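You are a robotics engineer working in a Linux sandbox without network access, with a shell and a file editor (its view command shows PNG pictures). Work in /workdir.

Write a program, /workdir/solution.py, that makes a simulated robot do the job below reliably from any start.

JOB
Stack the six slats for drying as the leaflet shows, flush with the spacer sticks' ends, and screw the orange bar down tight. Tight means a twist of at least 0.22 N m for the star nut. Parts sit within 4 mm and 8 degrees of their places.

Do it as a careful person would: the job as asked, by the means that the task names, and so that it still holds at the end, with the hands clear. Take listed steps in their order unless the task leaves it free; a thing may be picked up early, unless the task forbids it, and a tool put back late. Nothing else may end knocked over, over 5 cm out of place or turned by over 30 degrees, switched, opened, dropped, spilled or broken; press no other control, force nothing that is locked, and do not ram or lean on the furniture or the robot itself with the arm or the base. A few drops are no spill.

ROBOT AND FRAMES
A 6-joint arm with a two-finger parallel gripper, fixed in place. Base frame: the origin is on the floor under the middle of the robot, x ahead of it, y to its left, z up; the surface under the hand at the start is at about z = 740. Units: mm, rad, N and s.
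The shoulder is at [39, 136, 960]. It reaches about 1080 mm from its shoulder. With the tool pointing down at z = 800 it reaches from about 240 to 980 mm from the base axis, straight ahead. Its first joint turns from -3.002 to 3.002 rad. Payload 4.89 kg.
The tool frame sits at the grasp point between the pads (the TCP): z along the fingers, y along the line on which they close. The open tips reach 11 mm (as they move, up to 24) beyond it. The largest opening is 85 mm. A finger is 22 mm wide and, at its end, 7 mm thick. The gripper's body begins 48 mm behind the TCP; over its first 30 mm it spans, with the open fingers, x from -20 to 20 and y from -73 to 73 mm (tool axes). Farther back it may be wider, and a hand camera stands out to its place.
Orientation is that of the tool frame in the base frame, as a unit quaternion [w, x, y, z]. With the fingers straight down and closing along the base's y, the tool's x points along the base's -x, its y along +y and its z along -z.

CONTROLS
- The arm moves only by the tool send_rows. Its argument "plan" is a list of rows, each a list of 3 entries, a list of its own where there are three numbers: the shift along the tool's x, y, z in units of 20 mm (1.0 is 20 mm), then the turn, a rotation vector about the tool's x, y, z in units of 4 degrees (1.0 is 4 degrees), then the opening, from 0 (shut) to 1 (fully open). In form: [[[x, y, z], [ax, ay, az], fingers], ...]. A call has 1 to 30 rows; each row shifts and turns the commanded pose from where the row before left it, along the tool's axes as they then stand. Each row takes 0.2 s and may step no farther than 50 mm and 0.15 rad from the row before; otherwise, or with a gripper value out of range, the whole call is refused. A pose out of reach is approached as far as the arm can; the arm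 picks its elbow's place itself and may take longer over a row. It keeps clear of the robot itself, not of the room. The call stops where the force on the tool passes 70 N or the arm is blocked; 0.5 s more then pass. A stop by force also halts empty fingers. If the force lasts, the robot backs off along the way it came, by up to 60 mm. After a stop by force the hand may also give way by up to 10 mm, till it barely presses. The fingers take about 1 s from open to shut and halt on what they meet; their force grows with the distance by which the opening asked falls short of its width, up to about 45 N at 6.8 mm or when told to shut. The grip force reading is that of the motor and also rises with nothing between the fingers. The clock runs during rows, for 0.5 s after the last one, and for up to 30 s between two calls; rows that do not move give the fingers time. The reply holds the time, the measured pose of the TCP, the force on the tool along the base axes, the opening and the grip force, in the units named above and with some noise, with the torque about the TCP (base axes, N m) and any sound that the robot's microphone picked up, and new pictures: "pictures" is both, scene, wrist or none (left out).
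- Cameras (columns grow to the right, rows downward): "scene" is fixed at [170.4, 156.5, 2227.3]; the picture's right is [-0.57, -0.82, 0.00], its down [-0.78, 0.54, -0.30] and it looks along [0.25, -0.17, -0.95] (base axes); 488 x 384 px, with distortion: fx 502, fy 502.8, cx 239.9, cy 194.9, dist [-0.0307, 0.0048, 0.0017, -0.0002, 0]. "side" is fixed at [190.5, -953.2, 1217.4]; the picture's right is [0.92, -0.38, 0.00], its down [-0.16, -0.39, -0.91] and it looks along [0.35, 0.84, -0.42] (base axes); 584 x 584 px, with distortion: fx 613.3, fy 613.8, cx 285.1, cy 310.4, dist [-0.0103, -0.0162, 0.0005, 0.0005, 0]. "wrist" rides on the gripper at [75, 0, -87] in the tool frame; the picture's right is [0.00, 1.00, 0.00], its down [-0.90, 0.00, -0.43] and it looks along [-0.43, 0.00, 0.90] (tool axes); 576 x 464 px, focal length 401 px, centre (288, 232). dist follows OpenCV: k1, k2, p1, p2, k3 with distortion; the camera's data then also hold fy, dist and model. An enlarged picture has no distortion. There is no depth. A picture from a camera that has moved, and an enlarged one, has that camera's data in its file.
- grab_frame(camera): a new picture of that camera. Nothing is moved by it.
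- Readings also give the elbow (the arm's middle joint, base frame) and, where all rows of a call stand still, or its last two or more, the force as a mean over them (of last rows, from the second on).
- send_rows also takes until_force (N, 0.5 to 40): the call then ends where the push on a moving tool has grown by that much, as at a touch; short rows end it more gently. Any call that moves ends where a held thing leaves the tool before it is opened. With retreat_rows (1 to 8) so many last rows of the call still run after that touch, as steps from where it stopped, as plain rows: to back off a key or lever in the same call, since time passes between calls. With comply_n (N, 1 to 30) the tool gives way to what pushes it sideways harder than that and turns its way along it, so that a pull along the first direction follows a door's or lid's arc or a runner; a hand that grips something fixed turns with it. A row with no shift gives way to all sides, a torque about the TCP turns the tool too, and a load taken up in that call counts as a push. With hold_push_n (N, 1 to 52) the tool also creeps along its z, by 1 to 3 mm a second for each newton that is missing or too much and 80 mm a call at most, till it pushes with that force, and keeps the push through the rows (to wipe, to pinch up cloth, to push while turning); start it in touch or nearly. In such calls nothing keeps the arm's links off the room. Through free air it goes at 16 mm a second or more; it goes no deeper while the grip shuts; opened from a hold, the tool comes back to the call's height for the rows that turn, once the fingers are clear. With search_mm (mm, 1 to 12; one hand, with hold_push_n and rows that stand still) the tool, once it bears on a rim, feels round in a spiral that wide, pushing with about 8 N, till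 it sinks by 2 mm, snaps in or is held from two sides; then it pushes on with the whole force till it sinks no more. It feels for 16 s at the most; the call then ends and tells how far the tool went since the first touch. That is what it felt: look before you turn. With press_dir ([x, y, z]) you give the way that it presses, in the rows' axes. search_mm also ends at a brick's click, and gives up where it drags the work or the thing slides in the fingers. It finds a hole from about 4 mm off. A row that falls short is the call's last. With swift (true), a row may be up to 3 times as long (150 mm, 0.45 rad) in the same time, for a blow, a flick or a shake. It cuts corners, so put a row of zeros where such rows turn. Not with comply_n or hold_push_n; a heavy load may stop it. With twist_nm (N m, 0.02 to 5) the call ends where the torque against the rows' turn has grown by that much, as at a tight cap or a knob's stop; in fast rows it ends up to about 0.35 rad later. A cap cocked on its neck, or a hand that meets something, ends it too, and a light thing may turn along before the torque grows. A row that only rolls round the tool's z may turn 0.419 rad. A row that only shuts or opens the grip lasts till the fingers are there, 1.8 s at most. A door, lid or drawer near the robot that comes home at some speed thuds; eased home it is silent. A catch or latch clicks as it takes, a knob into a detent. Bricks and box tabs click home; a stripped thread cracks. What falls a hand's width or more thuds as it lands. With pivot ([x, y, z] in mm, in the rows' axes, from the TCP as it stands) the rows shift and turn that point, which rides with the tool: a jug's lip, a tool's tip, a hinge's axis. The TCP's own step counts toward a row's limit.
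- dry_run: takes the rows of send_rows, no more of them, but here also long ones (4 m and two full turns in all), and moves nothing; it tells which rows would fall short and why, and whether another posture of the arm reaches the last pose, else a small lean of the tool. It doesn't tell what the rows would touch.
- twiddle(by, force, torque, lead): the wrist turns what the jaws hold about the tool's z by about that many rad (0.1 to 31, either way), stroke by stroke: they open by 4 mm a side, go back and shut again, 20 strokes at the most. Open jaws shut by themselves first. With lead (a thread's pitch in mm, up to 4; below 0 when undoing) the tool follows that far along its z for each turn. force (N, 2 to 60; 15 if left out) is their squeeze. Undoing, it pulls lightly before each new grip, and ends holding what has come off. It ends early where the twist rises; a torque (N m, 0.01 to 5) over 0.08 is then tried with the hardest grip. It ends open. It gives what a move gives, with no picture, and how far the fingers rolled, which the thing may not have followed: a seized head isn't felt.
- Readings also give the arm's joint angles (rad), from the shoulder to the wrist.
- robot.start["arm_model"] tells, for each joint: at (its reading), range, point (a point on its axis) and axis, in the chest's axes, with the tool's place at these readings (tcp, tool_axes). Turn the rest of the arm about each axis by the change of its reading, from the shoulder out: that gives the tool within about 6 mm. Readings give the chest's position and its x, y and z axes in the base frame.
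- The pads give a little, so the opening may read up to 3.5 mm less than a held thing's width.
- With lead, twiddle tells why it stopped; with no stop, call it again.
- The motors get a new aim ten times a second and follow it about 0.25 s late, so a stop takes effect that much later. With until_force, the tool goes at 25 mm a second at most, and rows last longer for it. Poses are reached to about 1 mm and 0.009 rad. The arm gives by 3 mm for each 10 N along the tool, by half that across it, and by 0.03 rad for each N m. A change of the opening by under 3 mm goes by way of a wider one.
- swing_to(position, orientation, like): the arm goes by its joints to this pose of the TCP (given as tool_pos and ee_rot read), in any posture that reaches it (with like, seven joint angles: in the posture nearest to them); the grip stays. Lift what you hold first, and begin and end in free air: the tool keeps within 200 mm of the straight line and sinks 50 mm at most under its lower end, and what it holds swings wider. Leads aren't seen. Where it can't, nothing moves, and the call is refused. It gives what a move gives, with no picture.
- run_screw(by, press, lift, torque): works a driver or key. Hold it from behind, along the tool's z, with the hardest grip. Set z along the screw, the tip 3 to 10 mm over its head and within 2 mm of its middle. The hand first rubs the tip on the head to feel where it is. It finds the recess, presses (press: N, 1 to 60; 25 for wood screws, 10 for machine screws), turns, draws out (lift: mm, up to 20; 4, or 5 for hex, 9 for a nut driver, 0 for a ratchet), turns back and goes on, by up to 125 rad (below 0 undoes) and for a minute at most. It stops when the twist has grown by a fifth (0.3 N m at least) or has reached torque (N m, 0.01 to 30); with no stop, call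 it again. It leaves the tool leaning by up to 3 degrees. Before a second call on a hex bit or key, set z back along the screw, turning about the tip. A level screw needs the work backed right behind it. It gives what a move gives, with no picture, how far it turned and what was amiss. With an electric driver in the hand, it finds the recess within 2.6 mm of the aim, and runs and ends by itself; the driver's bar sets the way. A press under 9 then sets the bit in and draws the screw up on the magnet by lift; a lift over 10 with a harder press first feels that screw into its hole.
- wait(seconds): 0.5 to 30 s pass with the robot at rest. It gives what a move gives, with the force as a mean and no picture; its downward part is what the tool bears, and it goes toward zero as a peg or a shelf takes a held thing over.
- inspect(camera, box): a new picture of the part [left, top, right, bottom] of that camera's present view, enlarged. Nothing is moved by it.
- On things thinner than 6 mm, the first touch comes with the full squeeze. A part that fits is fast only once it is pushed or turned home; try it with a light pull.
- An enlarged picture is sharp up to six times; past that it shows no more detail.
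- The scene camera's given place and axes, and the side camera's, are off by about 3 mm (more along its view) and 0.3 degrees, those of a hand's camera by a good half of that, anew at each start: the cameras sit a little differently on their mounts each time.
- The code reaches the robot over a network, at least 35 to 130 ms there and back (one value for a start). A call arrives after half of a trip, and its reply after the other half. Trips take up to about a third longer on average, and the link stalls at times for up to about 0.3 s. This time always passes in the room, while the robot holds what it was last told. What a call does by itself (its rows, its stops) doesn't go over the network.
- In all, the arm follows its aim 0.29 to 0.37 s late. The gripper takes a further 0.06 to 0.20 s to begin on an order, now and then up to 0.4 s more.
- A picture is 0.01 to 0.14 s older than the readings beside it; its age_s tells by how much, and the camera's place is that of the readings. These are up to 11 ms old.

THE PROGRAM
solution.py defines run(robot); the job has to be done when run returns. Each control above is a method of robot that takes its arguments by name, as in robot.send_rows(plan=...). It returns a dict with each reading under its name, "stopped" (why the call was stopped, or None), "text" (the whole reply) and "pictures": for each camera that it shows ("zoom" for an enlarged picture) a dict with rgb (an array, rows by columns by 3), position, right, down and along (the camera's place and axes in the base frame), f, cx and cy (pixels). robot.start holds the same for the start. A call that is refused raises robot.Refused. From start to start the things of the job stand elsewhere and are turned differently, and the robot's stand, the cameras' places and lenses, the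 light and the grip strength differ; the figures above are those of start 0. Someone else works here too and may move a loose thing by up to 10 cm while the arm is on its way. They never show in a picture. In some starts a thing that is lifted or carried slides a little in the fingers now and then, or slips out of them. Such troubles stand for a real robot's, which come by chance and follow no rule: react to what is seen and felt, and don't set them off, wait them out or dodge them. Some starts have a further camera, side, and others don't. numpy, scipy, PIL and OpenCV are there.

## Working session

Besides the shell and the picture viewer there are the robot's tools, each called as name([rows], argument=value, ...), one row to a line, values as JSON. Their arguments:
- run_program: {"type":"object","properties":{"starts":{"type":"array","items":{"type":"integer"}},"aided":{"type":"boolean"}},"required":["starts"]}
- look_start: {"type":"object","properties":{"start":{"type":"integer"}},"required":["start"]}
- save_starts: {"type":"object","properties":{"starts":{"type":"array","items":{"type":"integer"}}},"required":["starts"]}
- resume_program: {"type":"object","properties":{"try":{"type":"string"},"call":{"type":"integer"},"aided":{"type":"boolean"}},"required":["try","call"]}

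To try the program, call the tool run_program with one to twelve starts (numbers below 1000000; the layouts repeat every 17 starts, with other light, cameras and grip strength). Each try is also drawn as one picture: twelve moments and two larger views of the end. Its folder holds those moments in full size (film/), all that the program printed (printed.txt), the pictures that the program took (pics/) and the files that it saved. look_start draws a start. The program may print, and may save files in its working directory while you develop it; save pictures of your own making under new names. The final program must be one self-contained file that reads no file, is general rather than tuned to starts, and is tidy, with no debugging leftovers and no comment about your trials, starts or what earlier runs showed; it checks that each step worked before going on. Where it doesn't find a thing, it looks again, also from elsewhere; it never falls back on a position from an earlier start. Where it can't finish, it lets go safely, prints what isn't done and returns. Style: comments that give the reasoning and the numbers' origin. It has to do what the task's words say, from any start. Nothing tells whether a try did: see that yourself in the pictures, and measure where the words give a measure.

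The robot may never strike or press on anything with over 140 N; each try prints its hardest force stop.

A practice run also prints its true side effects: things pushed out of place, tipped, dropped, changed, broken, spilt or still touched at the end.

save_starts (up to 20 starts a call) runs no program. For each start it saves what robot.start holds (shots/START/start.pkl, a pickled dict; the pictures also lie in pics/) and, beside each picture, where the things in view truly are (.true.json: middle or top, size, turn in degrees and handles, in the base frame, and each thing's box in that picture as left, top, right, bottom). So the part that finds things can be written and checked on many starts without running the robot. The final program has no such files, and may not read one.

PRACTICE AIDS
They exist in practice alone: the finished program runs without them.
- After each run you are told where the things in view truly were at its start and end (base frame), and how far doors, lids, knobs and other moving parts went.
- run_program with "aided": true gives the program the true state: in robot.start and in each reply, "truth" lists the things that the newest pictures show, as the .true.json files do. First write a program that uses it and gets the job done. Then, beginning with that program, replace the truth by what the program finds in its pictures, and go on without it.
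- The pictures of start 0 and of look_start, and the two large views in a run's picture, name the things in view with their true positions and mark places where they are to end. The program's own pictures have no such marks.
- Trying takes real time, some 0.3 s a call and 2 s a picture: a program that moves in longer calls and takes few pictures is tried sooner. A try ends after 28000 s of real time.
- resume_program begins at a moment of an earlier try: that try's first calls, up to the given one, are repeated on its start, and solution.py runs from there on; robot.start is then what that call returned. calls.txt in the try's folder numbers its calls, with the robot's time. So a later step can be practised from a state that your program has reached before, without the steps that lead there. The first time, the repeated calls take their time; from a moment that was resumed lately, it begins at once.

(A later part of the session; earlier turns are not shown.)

```bash
cd /workdir && grep -n "twiddle" solution.py; n=$(grep -n "twiddle" solution.py | tail -1 | cut -d: -f1); sed -n "$((n-45)),$((n+60))p" solution.py; sed -n 1800,1899p solution.py
```

```text
984:    def twiddle(self, **options):
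985:        self.read(self.robot.twiddle(**options))
1662:            if "rose to the torque" in hand.twiddle(by=31, force=15, lead=1.25, torque=TIGHT):
            near = foot < ledge + 3.1
            goal = max(end, ledge - 4 if near else max(foot - 15, ledge + 3))
            touched = hand.feel(tool(goal), 0.7 if near else 1.5, 3.0 if near else 5.0, still=3)
            foot = (hand.pose @ self.held.pose)[2, 3] if touched else goal
            # The bar's seat is only 3 mm under the shanks' tops: one end may still hang there.
            sure = self.held.kind is not BAR or foot > last_touch - 0.8
            if touched and sure and foot < seat + gap + 1.6:
                break
            push = (hand.force - free) * [1, 1, 0]
            if np.linalg.norm(push) > (1.8 if touched else 1.0):
                # The arm gives by 0.15 mm for each N; a little more frees the hole's wall.
                hand.trim = hand.trim + np.clip(0.22 * push, -1, 1)
                hand.move(tool(foot))
            if touched:
                stalls, last_touch = stalls + 1 if foot > last_touch - 1.5 else 1, foot
                if stalls > 3 and foot < seat + gap + 6:
                    break       # it rests, having slid down in the fingers
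                if stalls > 5:
                    return False
                radius = min(0.7 + 0.5 * stalls, 3.5 if foot > ROD_TOP - 3 else 2.2)
                shares = np.arange(1, 25) / 24
                hand.follow([shift(*hand.trim) @ shift(
                    *(radius * np.sin(np.pi * share) * np.array([np.cos(angle), np.sin(angle)])))
                    @ tool(foot - min(1.4, 8 * share))
                    for share, angle in zip(shares, 6 * np.pi * shares + stalls)])
                hand.move(tool(foot - 0.7))
        return True

    def start_nut(self, target):
        """Sets the nut on the rod, whose plain tip goes 7 mm into it before the thread begins.
        The robot feels round in a spiral till the nut sinks, and pushes it home."""
        hand = self.hand
        tool = at_height(target, ROD_TOP) @ inverse(self.held.pose)
        hand.settle(shift(z=7) @ tool, point=self.held.pose[:3, 3])
        if not hand.feel(shift(z=-10) @ tool, 0.8):
            return False
        hand.rest(hold_push_n=8, search_mm=4)
        return ROD_TOP - 11 < (hand.pose @ self.held.pose)[2, 3] < ROD_TOP - 4.5

    def turn_nut(self, x, foot, yaw):
        """Centres the open fingers on a nut and turns it till it is tight; the thread is M8."""
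        hand = self.hand
        hand.settle(upright(x, 0, foot + NUT_FLOOR + tip_reach(NUT.grip), yaw))
        # It takes six turns to reach the bar, and one call's 20 strokes make about three.
        for _ in range(5):
            if "rose to the torque" in hand.twiddle(by=31, force=15, lead=1.25, torque=TIGHT):
                return
        raise Setback("the star nut does not come tight")

    def place(self, step):
        """Seats the held part. If it does not go home, it is lifted and measured again."""
        hand = self.hand
        for _ in range(3):
            target, _ = self.plan_place(step)
            self.travel(at_height(target @ inverse(self.held.pose), CARRY_Z))
            self.measure_held()
            target, gap = self.plan_place(step)
            seated = (self.lay_slat(target) if step.kind is SLAT else
                      self.start_nut(target) if step.kind is NUT else self.thread(target, gap))
            if seated and self.is_holding():
                break
        else:
            raise Setback(f"the {step.kind.name} does not go into its place")
        part = self.let_go()
        if step.kind is NUT:
            self.turn_nut(target[0, 3], part.pose[2, 3], heading(hand.aim @ DOWN))
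        step.part = Part(step.kind, target)

    # ---------------------------------------------------------------------------- checking

    def reopen(self, step, part):
        """Counts a step, and all those over it, as not done; part is where its part now is."""
        step.part = part
        for other in self.steps:
            if other.part and (other is step or other.z > step.z):
                self.loose.append(other.part)
                other.part = None

    def find_placed(self, step, views):
        """A step's part in the views, sought first in its place and then round about. Every
        shift along a slat is tried, since the end of the slat under it may pass for its own."""
        kind, solids = step.kind, self.solids(but=step.part)
        along, across, turns = SEARCH_ON_STACK[kind]
        seen = Part(kind, step.target, 0.0)
        for y, yaw in itertools.product(across, turns):
            for x in along:
                fit = fit_part(views, kind, step.target @ flat(x, y, 0, yaw),
                               LYING if kind is SLAT else THREADED, (), (6, 4, 2, 2), solids)
                seen = fit if fit.support > seen.support + 0.05 else seen
            if seen.support > 0.65:
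                break
        return seen

    def inspect(self, z, covered=False):
        """Looks along a course, from over its near end, and from all sides where there is doubt.
        A part that is out of its place counts as loose again; one that is not seen has to be
        sought, unless others cover it."""
        hand = self.hand
        course = [step for step in self.steps if step.part and step.z == z]
        hand.follow(self.rising())
        yaw = np.round(heading(hand.aim @ DOWN) / (np.pi / 2)) * np.pi / 2
        view = self.look_from(flat(0, 0, max(CARRY_Z, z + 140), yaw)
                              @ shift(70 - course[0].kind.outline[:, 0].max()) @ DOWN)
        for step in course:
            seen = self.find_placed(step, [view])
            if not step.is_met(seen) or seen.support < 0.4 and not covered:
                if grasp.plain and part in wanted and not self.shaken and in_way in ([], [part]):
                    self.place(step)
                    if step.kind is not NUT:
                        self.inspect(step.z)
                    if step.kind is BAR and step.part:
                        self.check_bar(step)
                else:
                    self.put_aside()
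                return
        if not in_way + wanted:
            raise NotSeen(f"no {step.kind.name} is to be seen")
        self.make_room(in_way or wanted)

    def make_room(self, blocked):
        """For parts that no grasp fits: drags one clear, or else takes a neighbour away."""
        for part in blocked:
            plan = self.plan_drag(part)
            if plan:
                self.drag(part, *plan)
                return
        points = np.concatenate([part.points() for part in blocked])
        placed = [step for step in self.steps if step.part]
        if placed and placed[-1].kind is not NUT and clearance(points, [STACK_SPACE]) < 0:
            self.reopen(placed[-1], placed[-1].part)
        for part in sorted(self.loose, key=lambda part: clearance(points, part.boxes())):
            near = clearance(points, part.boxes()) < 40 or not part.lies_at(BENCH)
            if near and part not in blocked and self.best_grasp(part)[1]:
                self.take(part)
                self.put_aside()
                return
        # They may have been mistaken, so they are sought afresh.
        self.loose = [part for part in self.loose if part not in blocked]
        raise Setback(f"the fingers have no room at the {blocked[0].kind.name}")

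    def free_hand(self):
        """Lays down what the fingers still hold, and lifts the hand clear."""
        if self.held:
            self.hand.follow([], still=3)
            if self.is_holding():
                self.put_aside()
            else:
                self.held, self.shaken = None, True
        self.hand.follow(self.rising())

    def work(self):
        """Goes on till the job is done, or till six setbacks in a row have brought no progress."""
        prepared, setbacks, most_done = False, 0, 0
        for _ in range(5 * len(self.steps)):
            try:
                if not prepared:
                    self.prepare(setbacks)
                    prepared = True
                self.free_hand()
                if self.doubt is not None:
                    self.survey(setbacks)
                to_do = [step for step in self.steps if not step.part]
                if len(self.steps) - len(to_do) > most_done:
                    setbacks, most_done = 0, len(self.steps) - len(to_do)
                if to_do:
                    self.advance(to_do[0])
                else:
                    for step in self.steps[-2:]:
                        self.check_nut(step)
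                    self.look_from(upright(0, -100, SURVEY_Z))
                    return
            except (Setback, self.robot.Refused) as setback:
                setbacks += 1
                if setbacks > 6:
                    raise
                print(f"Trying again: {setback}.")
                if setbacks == 3:
                    self.loose = []     # a mistaken part would keep the true one from being sought
                # Trouble shows under the hand; a part that is not seen hides best at the stack.
                spot = np.zeros(3) if isinstance(setback, NotSeen) else self.hand.pose[:3, 3]
                self.doubt = spot if prepared else None
        raise Setback("the parts do not stay in their places")

    def give_up(self):
        """Leaves the hand empty and clear; if no free place can be reached, the part is set down
        straight under it."""
        try:
            self.free_hand()
        except (Setback, self.robot.Refused):
            if self.is_holding():
                drop = self.load_points(self.hand.aim)[:, 2].min() - BENCH
                self.lower_and_let_go(self.hand.aim[2, 3] - drop)
            self.held = None
            self.hand.follow(self.rising())


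def run(robot):
    job = Job(robot)
    try:
        job.work()
        print("Done: the slats are stacked and both star nuts are tight.")
    except (Setback, robot.Refused) as trouble:
        left = ", ".join(step.kind.name for step in job.steps if not step.part)
        print(f"Not finished: {trouble}. Still to do: {left or 'the check of the star nuts'}.")
        with contextlib.suppress(Setback, robot.Refused):
            job.give_up()
```

View /workdir/runs/029_start129/film.png

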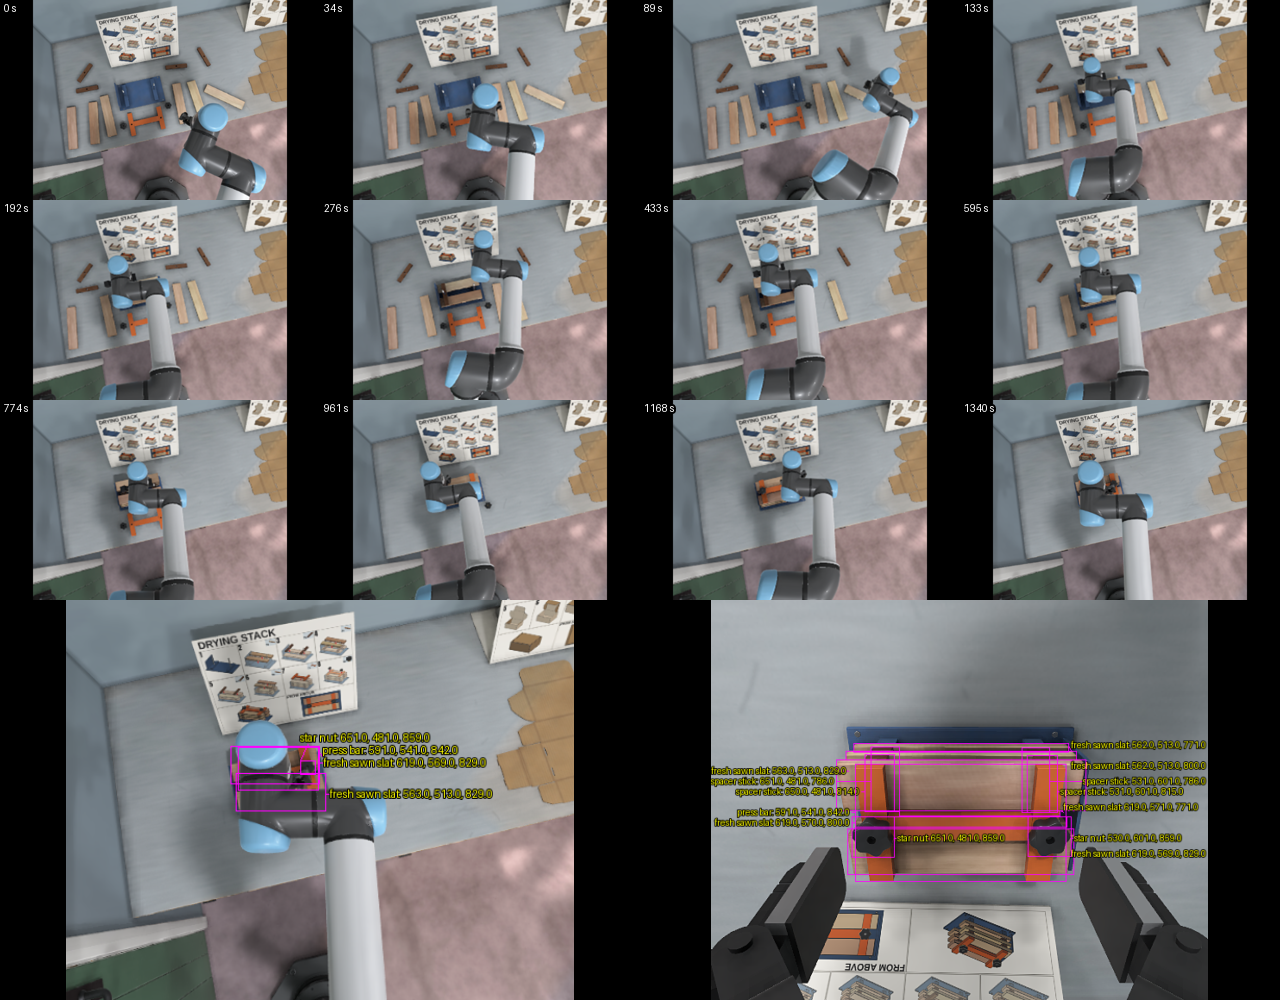

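```bash
cd /workdir && grep -n "^TIGHT" solution.py; for s in 125 131; do ls runs/029_start$s/pics | grep png | sed 's/_wrist.png//' | sort -n | tr '\n' ' '; echo; done; cat runs/029_start125/pics/$(ls runs/029_start125/pics | grep json | sed -n 20p)
python3 - <<'EOF'
import glob,json
for s in (125,131):
    print(s)
    for f in sorted(glob.glob(f'/workdir/runs/029_start{s}/pics/*_wrist.json'),key=lambda f:int(f.split('/')[-1].split('_')[0])):
        d=json.load(open(f)); p=d.get('position') or d.get('pos')
        print(f.split('/')[-1].split('_')[0], [round(v) for v in p], end='; ')
    print()
EOF
```

```text
1131:TIGHT = 0.35                    # N m: the 0.22 asked for, and a margin for the reading's noise
000 000_scene.png 000_side.png 001_scene.png 004 007 009 012 014 017 020 023 026 028 031 034 038 048 068 072 080 098 102 113 143 147 159 179 182 191 210 213 221 223 225 228 231 233 235 237 239 241 244 246 255 273 277 288 308 312 328 337 364 368 375 393 396 407 425 428 441 456 470 477 497 504 525 540 552 
000 000_scene.png 000_side.png 001_scene.png 004 007 009 012 014 017 019 022 025 027 030 033 038 051 073 077 086 108 111 118 120 123 125 128 130 132 134 137 139 142 144 156 184 187 198 228 231 241 260 263 273 291 294 303 322 325 342 350 367 370 380 395 399 408 413 431 434 442 471 484 492 506 515 532 547 559 
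{"position": [293.0, 402.0, 910.4], "right": [-0.7703, 0.6377, -0.0026], "down": [0.5749, 0.6963, 0.4298], "along": [0.2759, 0.3296, -0.9029], "f": 400.6, "cx": 288.0, "cy": 232.0, "age_s": 0.034}125
000 [256, 520, 1150]; 004 [499, 309, 1144]; 007 [210, 400, 1147]; 009 [363, 577, 1146]; 012 [499, 304, 1148]; 014 [832, 106, 1145]; 017 [717, -110, 1146]; 020 [464, 142, 1145]; 023 [709, 517, 1146]; 026 [470, 274, 1007]; 028 [507, 484, 1046]; 031 [528, 337, 1027]; 034 [677, 315, 1047]; 038 [246, 500, 912]; 048 [565, 482, 998]; 068 [501, 489, 997]; 072 [293, 402, 910]; 080 [509, 424, 997]; 098 [504, 486, 994]; 102 [764, 398, 913]; 113 [496, 427, 998]; 143 [541, 348, 1009]; 147 [517, 710, 910]; 159 [617, 308, 995]; 179 [541, 355, 1004]; 182 [754, -17, 909]; 191 [564, 483, 995]; 210 [499, 490, 1020]; 213 [598, 94, 909]; 221 [575, 214, 1026]; 223 [577, 66, 1026]; 225 [726, 66, 1025]; 228 [724, 216, 1026]; 231 [208, 365, 1146]; 233 [363, 548, 1146]; 235 [493, 267, 1147]; 237 [831, 67, 1144]; 239 [716, -143, 1147]; 241 [462, 113, 1148]; 244 [710, 481, 1147]; 246 [669, 55, 910]; 255 [510, 425, 998]; 273 [502, 488, 1018]; 277 [562, 568, 912]; 288 [498, 427, 998]; 308 [539, 350, 1035]; 312 [972, 340, 913]; 328 [817, 305, 913]; 337 [615, 310, 996]; 364 [544, 352, 1035]; 368 [622, 139, 910]; 375 [567, 482, 997]; 393 [500, 490, 1046]; 396 [195, 595, 913]; 407 [528, 409, 997]; 425 [499, 488, 1048]; 428 [422, 363, 913]; 441 [525, 466, 996]; 456 [516, 473, 1065]; 470 [494, 190, 914]; 477 [458, 439, 996]; 497 [330, 443, 915]; 504 [578, 322, 997]; 525 [478, 404, 1003]; 540 [601, 287, 1004]; 552 [466, 275, 1147]; 
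131
000 [152, 457, 1179]; 004 [488, 370, 1147]; 007 [213, 474, 1145]; 009 [358, 645, 1143]; 012 [497, 375, 1148]; 014 [810, 168, 1147]; 017 [721, -38, 1143]; 019 [459, 214, 1146]; 022 [706, 586, 1145]; 025 [467, 344, 1006]; 027 [507, 553, 1046]; 030 [527, 404, 1027]; 033 [675, 383, 1046]; 038 [875, 162, 910]; 051 [568, 553, 998]; 073 [503, 558, 995]; 077 [256, 552, 909]; 086 [510, 496, 995]; 108 [503, 556, 994]; 111 [407, 735, 917]; 118 [388, 754, 1026]; 120 [388, 607, 1024]; 123 [537, 605, 1025]; 125 [444, 847, 1025]; 128 [208, 435, 1146]; 130 [361, 614, 1142]; 132 [494, 339, 1148]; 134 [822, 138, 1148]; 137 [714, -75, 1148]; 139 [463, 180, 1146]; 142 [711, 549, 1142]; 144 [772, 404, 916]; 156 [500, 501, 996]; 184 [538, 421, 1006]; 187 [555, 680, 914]; 198 [620, 375, 997]; 228 [541, 421, 1007]; 231 [312, 503, 907]; 241 [565, 549, 994]; 260 [505, 557, 1019]; 263 [612, 183, 911]; 273 [509, 496, 997]; 291 [503, 559, 1018]; 294 [469, 715, 909]; 303 [496, 497, 996]; 322 [538, 420, 1036]; 325 [968, 430, 930]; 342 [770, 351, 909]; 350 [618, 378, 1000]; 367 [540, 421, 1032]; 370 [660, 113, 908]; 380 [563, 551, 996]; 395 [504, 557, 1047]; 399 [283, 761, 913]; 408 [523, 482, 1000]; 413 [521, 485, 992]; 431 [505, 557, 1047]; 434 [389, 396, 908]; 442 [529, 538, 996]; 471 [514, 543, 1061]; 484 [285, 472, 914]; 492 [457, 509, 996]; 506 [486, 231, 917]; 515 [577, 391, 994]; 532 [477, 478, 1002]; 547 [599, 358, 1000]; 559 [465, 344, 1143]; 
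```

```bash
cd /workdir && python3 - <<'EOF'
import cv2,numpy as np
rows=[]
for s,ns in ((125,(213,221,246)),(131,(111,118,294))):
    r=[]
    for n in ns:
        im=cv2.imread(f'runs/029_start{s}/pics/{n:03d}_wrist.png'); cv2.putText(im,f'{s}:{n}',(5,20),0,.7,(0,0,255),2); r.append(im)
    rows.append(np.hstack(r))
cv2.imwrite('/tmp/m2.png',np.vstack(rows))
EOF
```

```text
(no output)
```

View /tmp/m2.png

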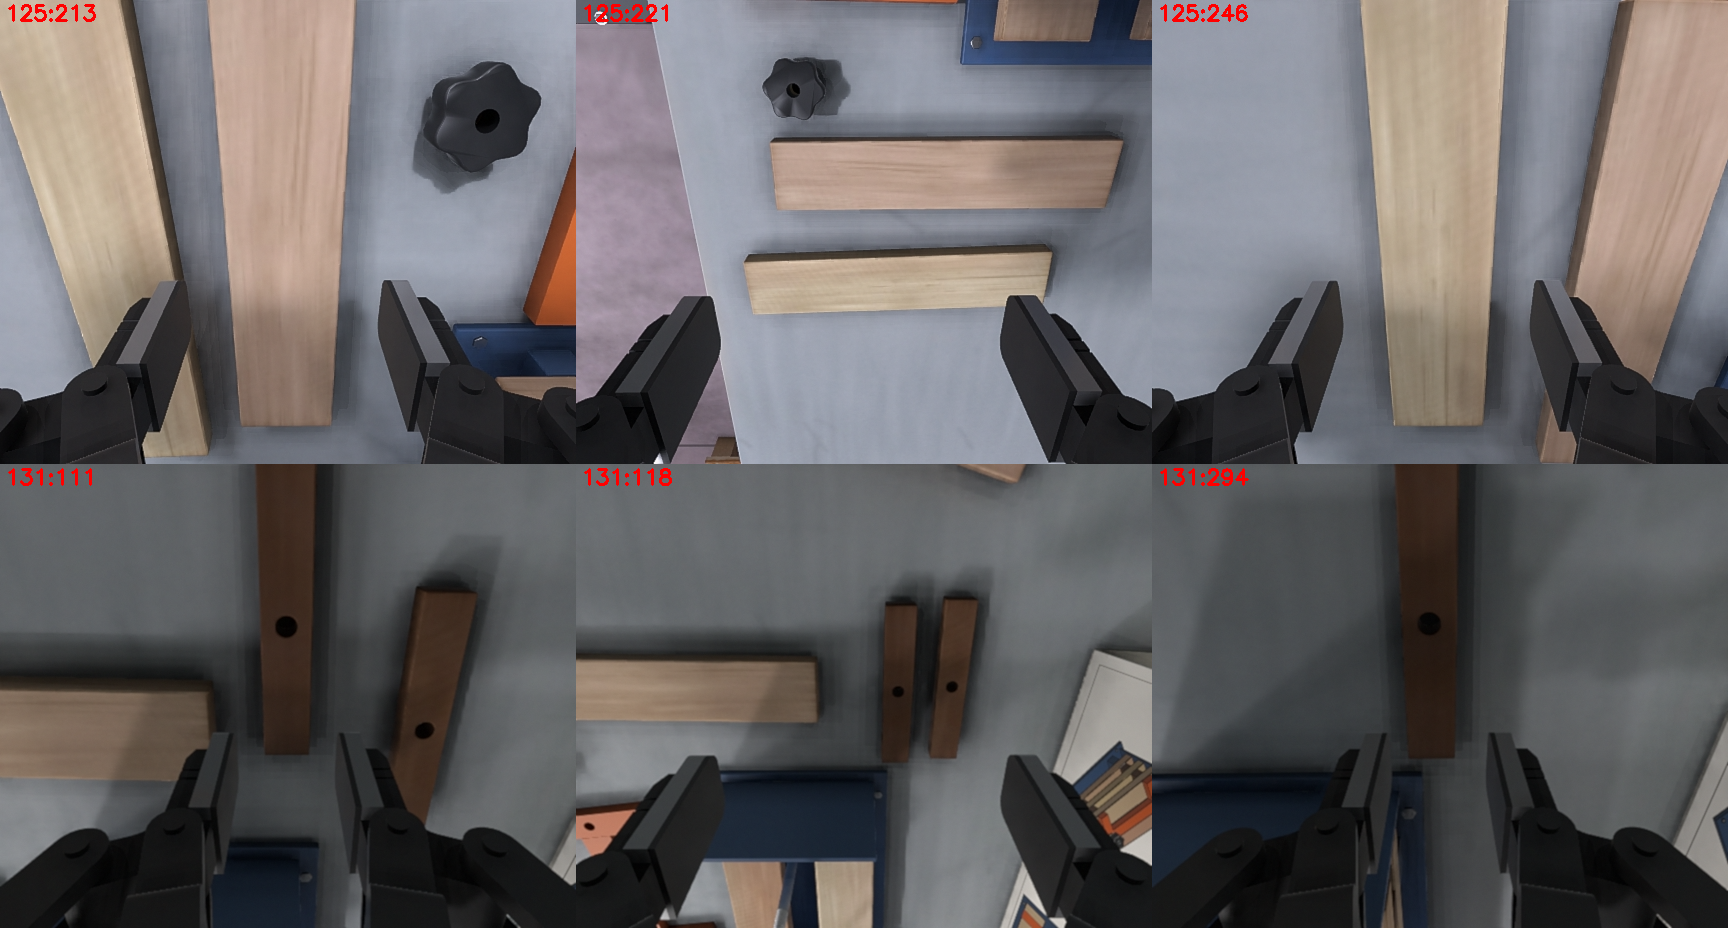

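```bash
cd /workdir && cmp solution.py dev/final_v1.py && cmp solution.py runs/029_start131/solution.py && echo "final file = tried file" && wc -l dev/unaided.txt
```

```text
final file = tried file
17 dev/unaided.txt
```

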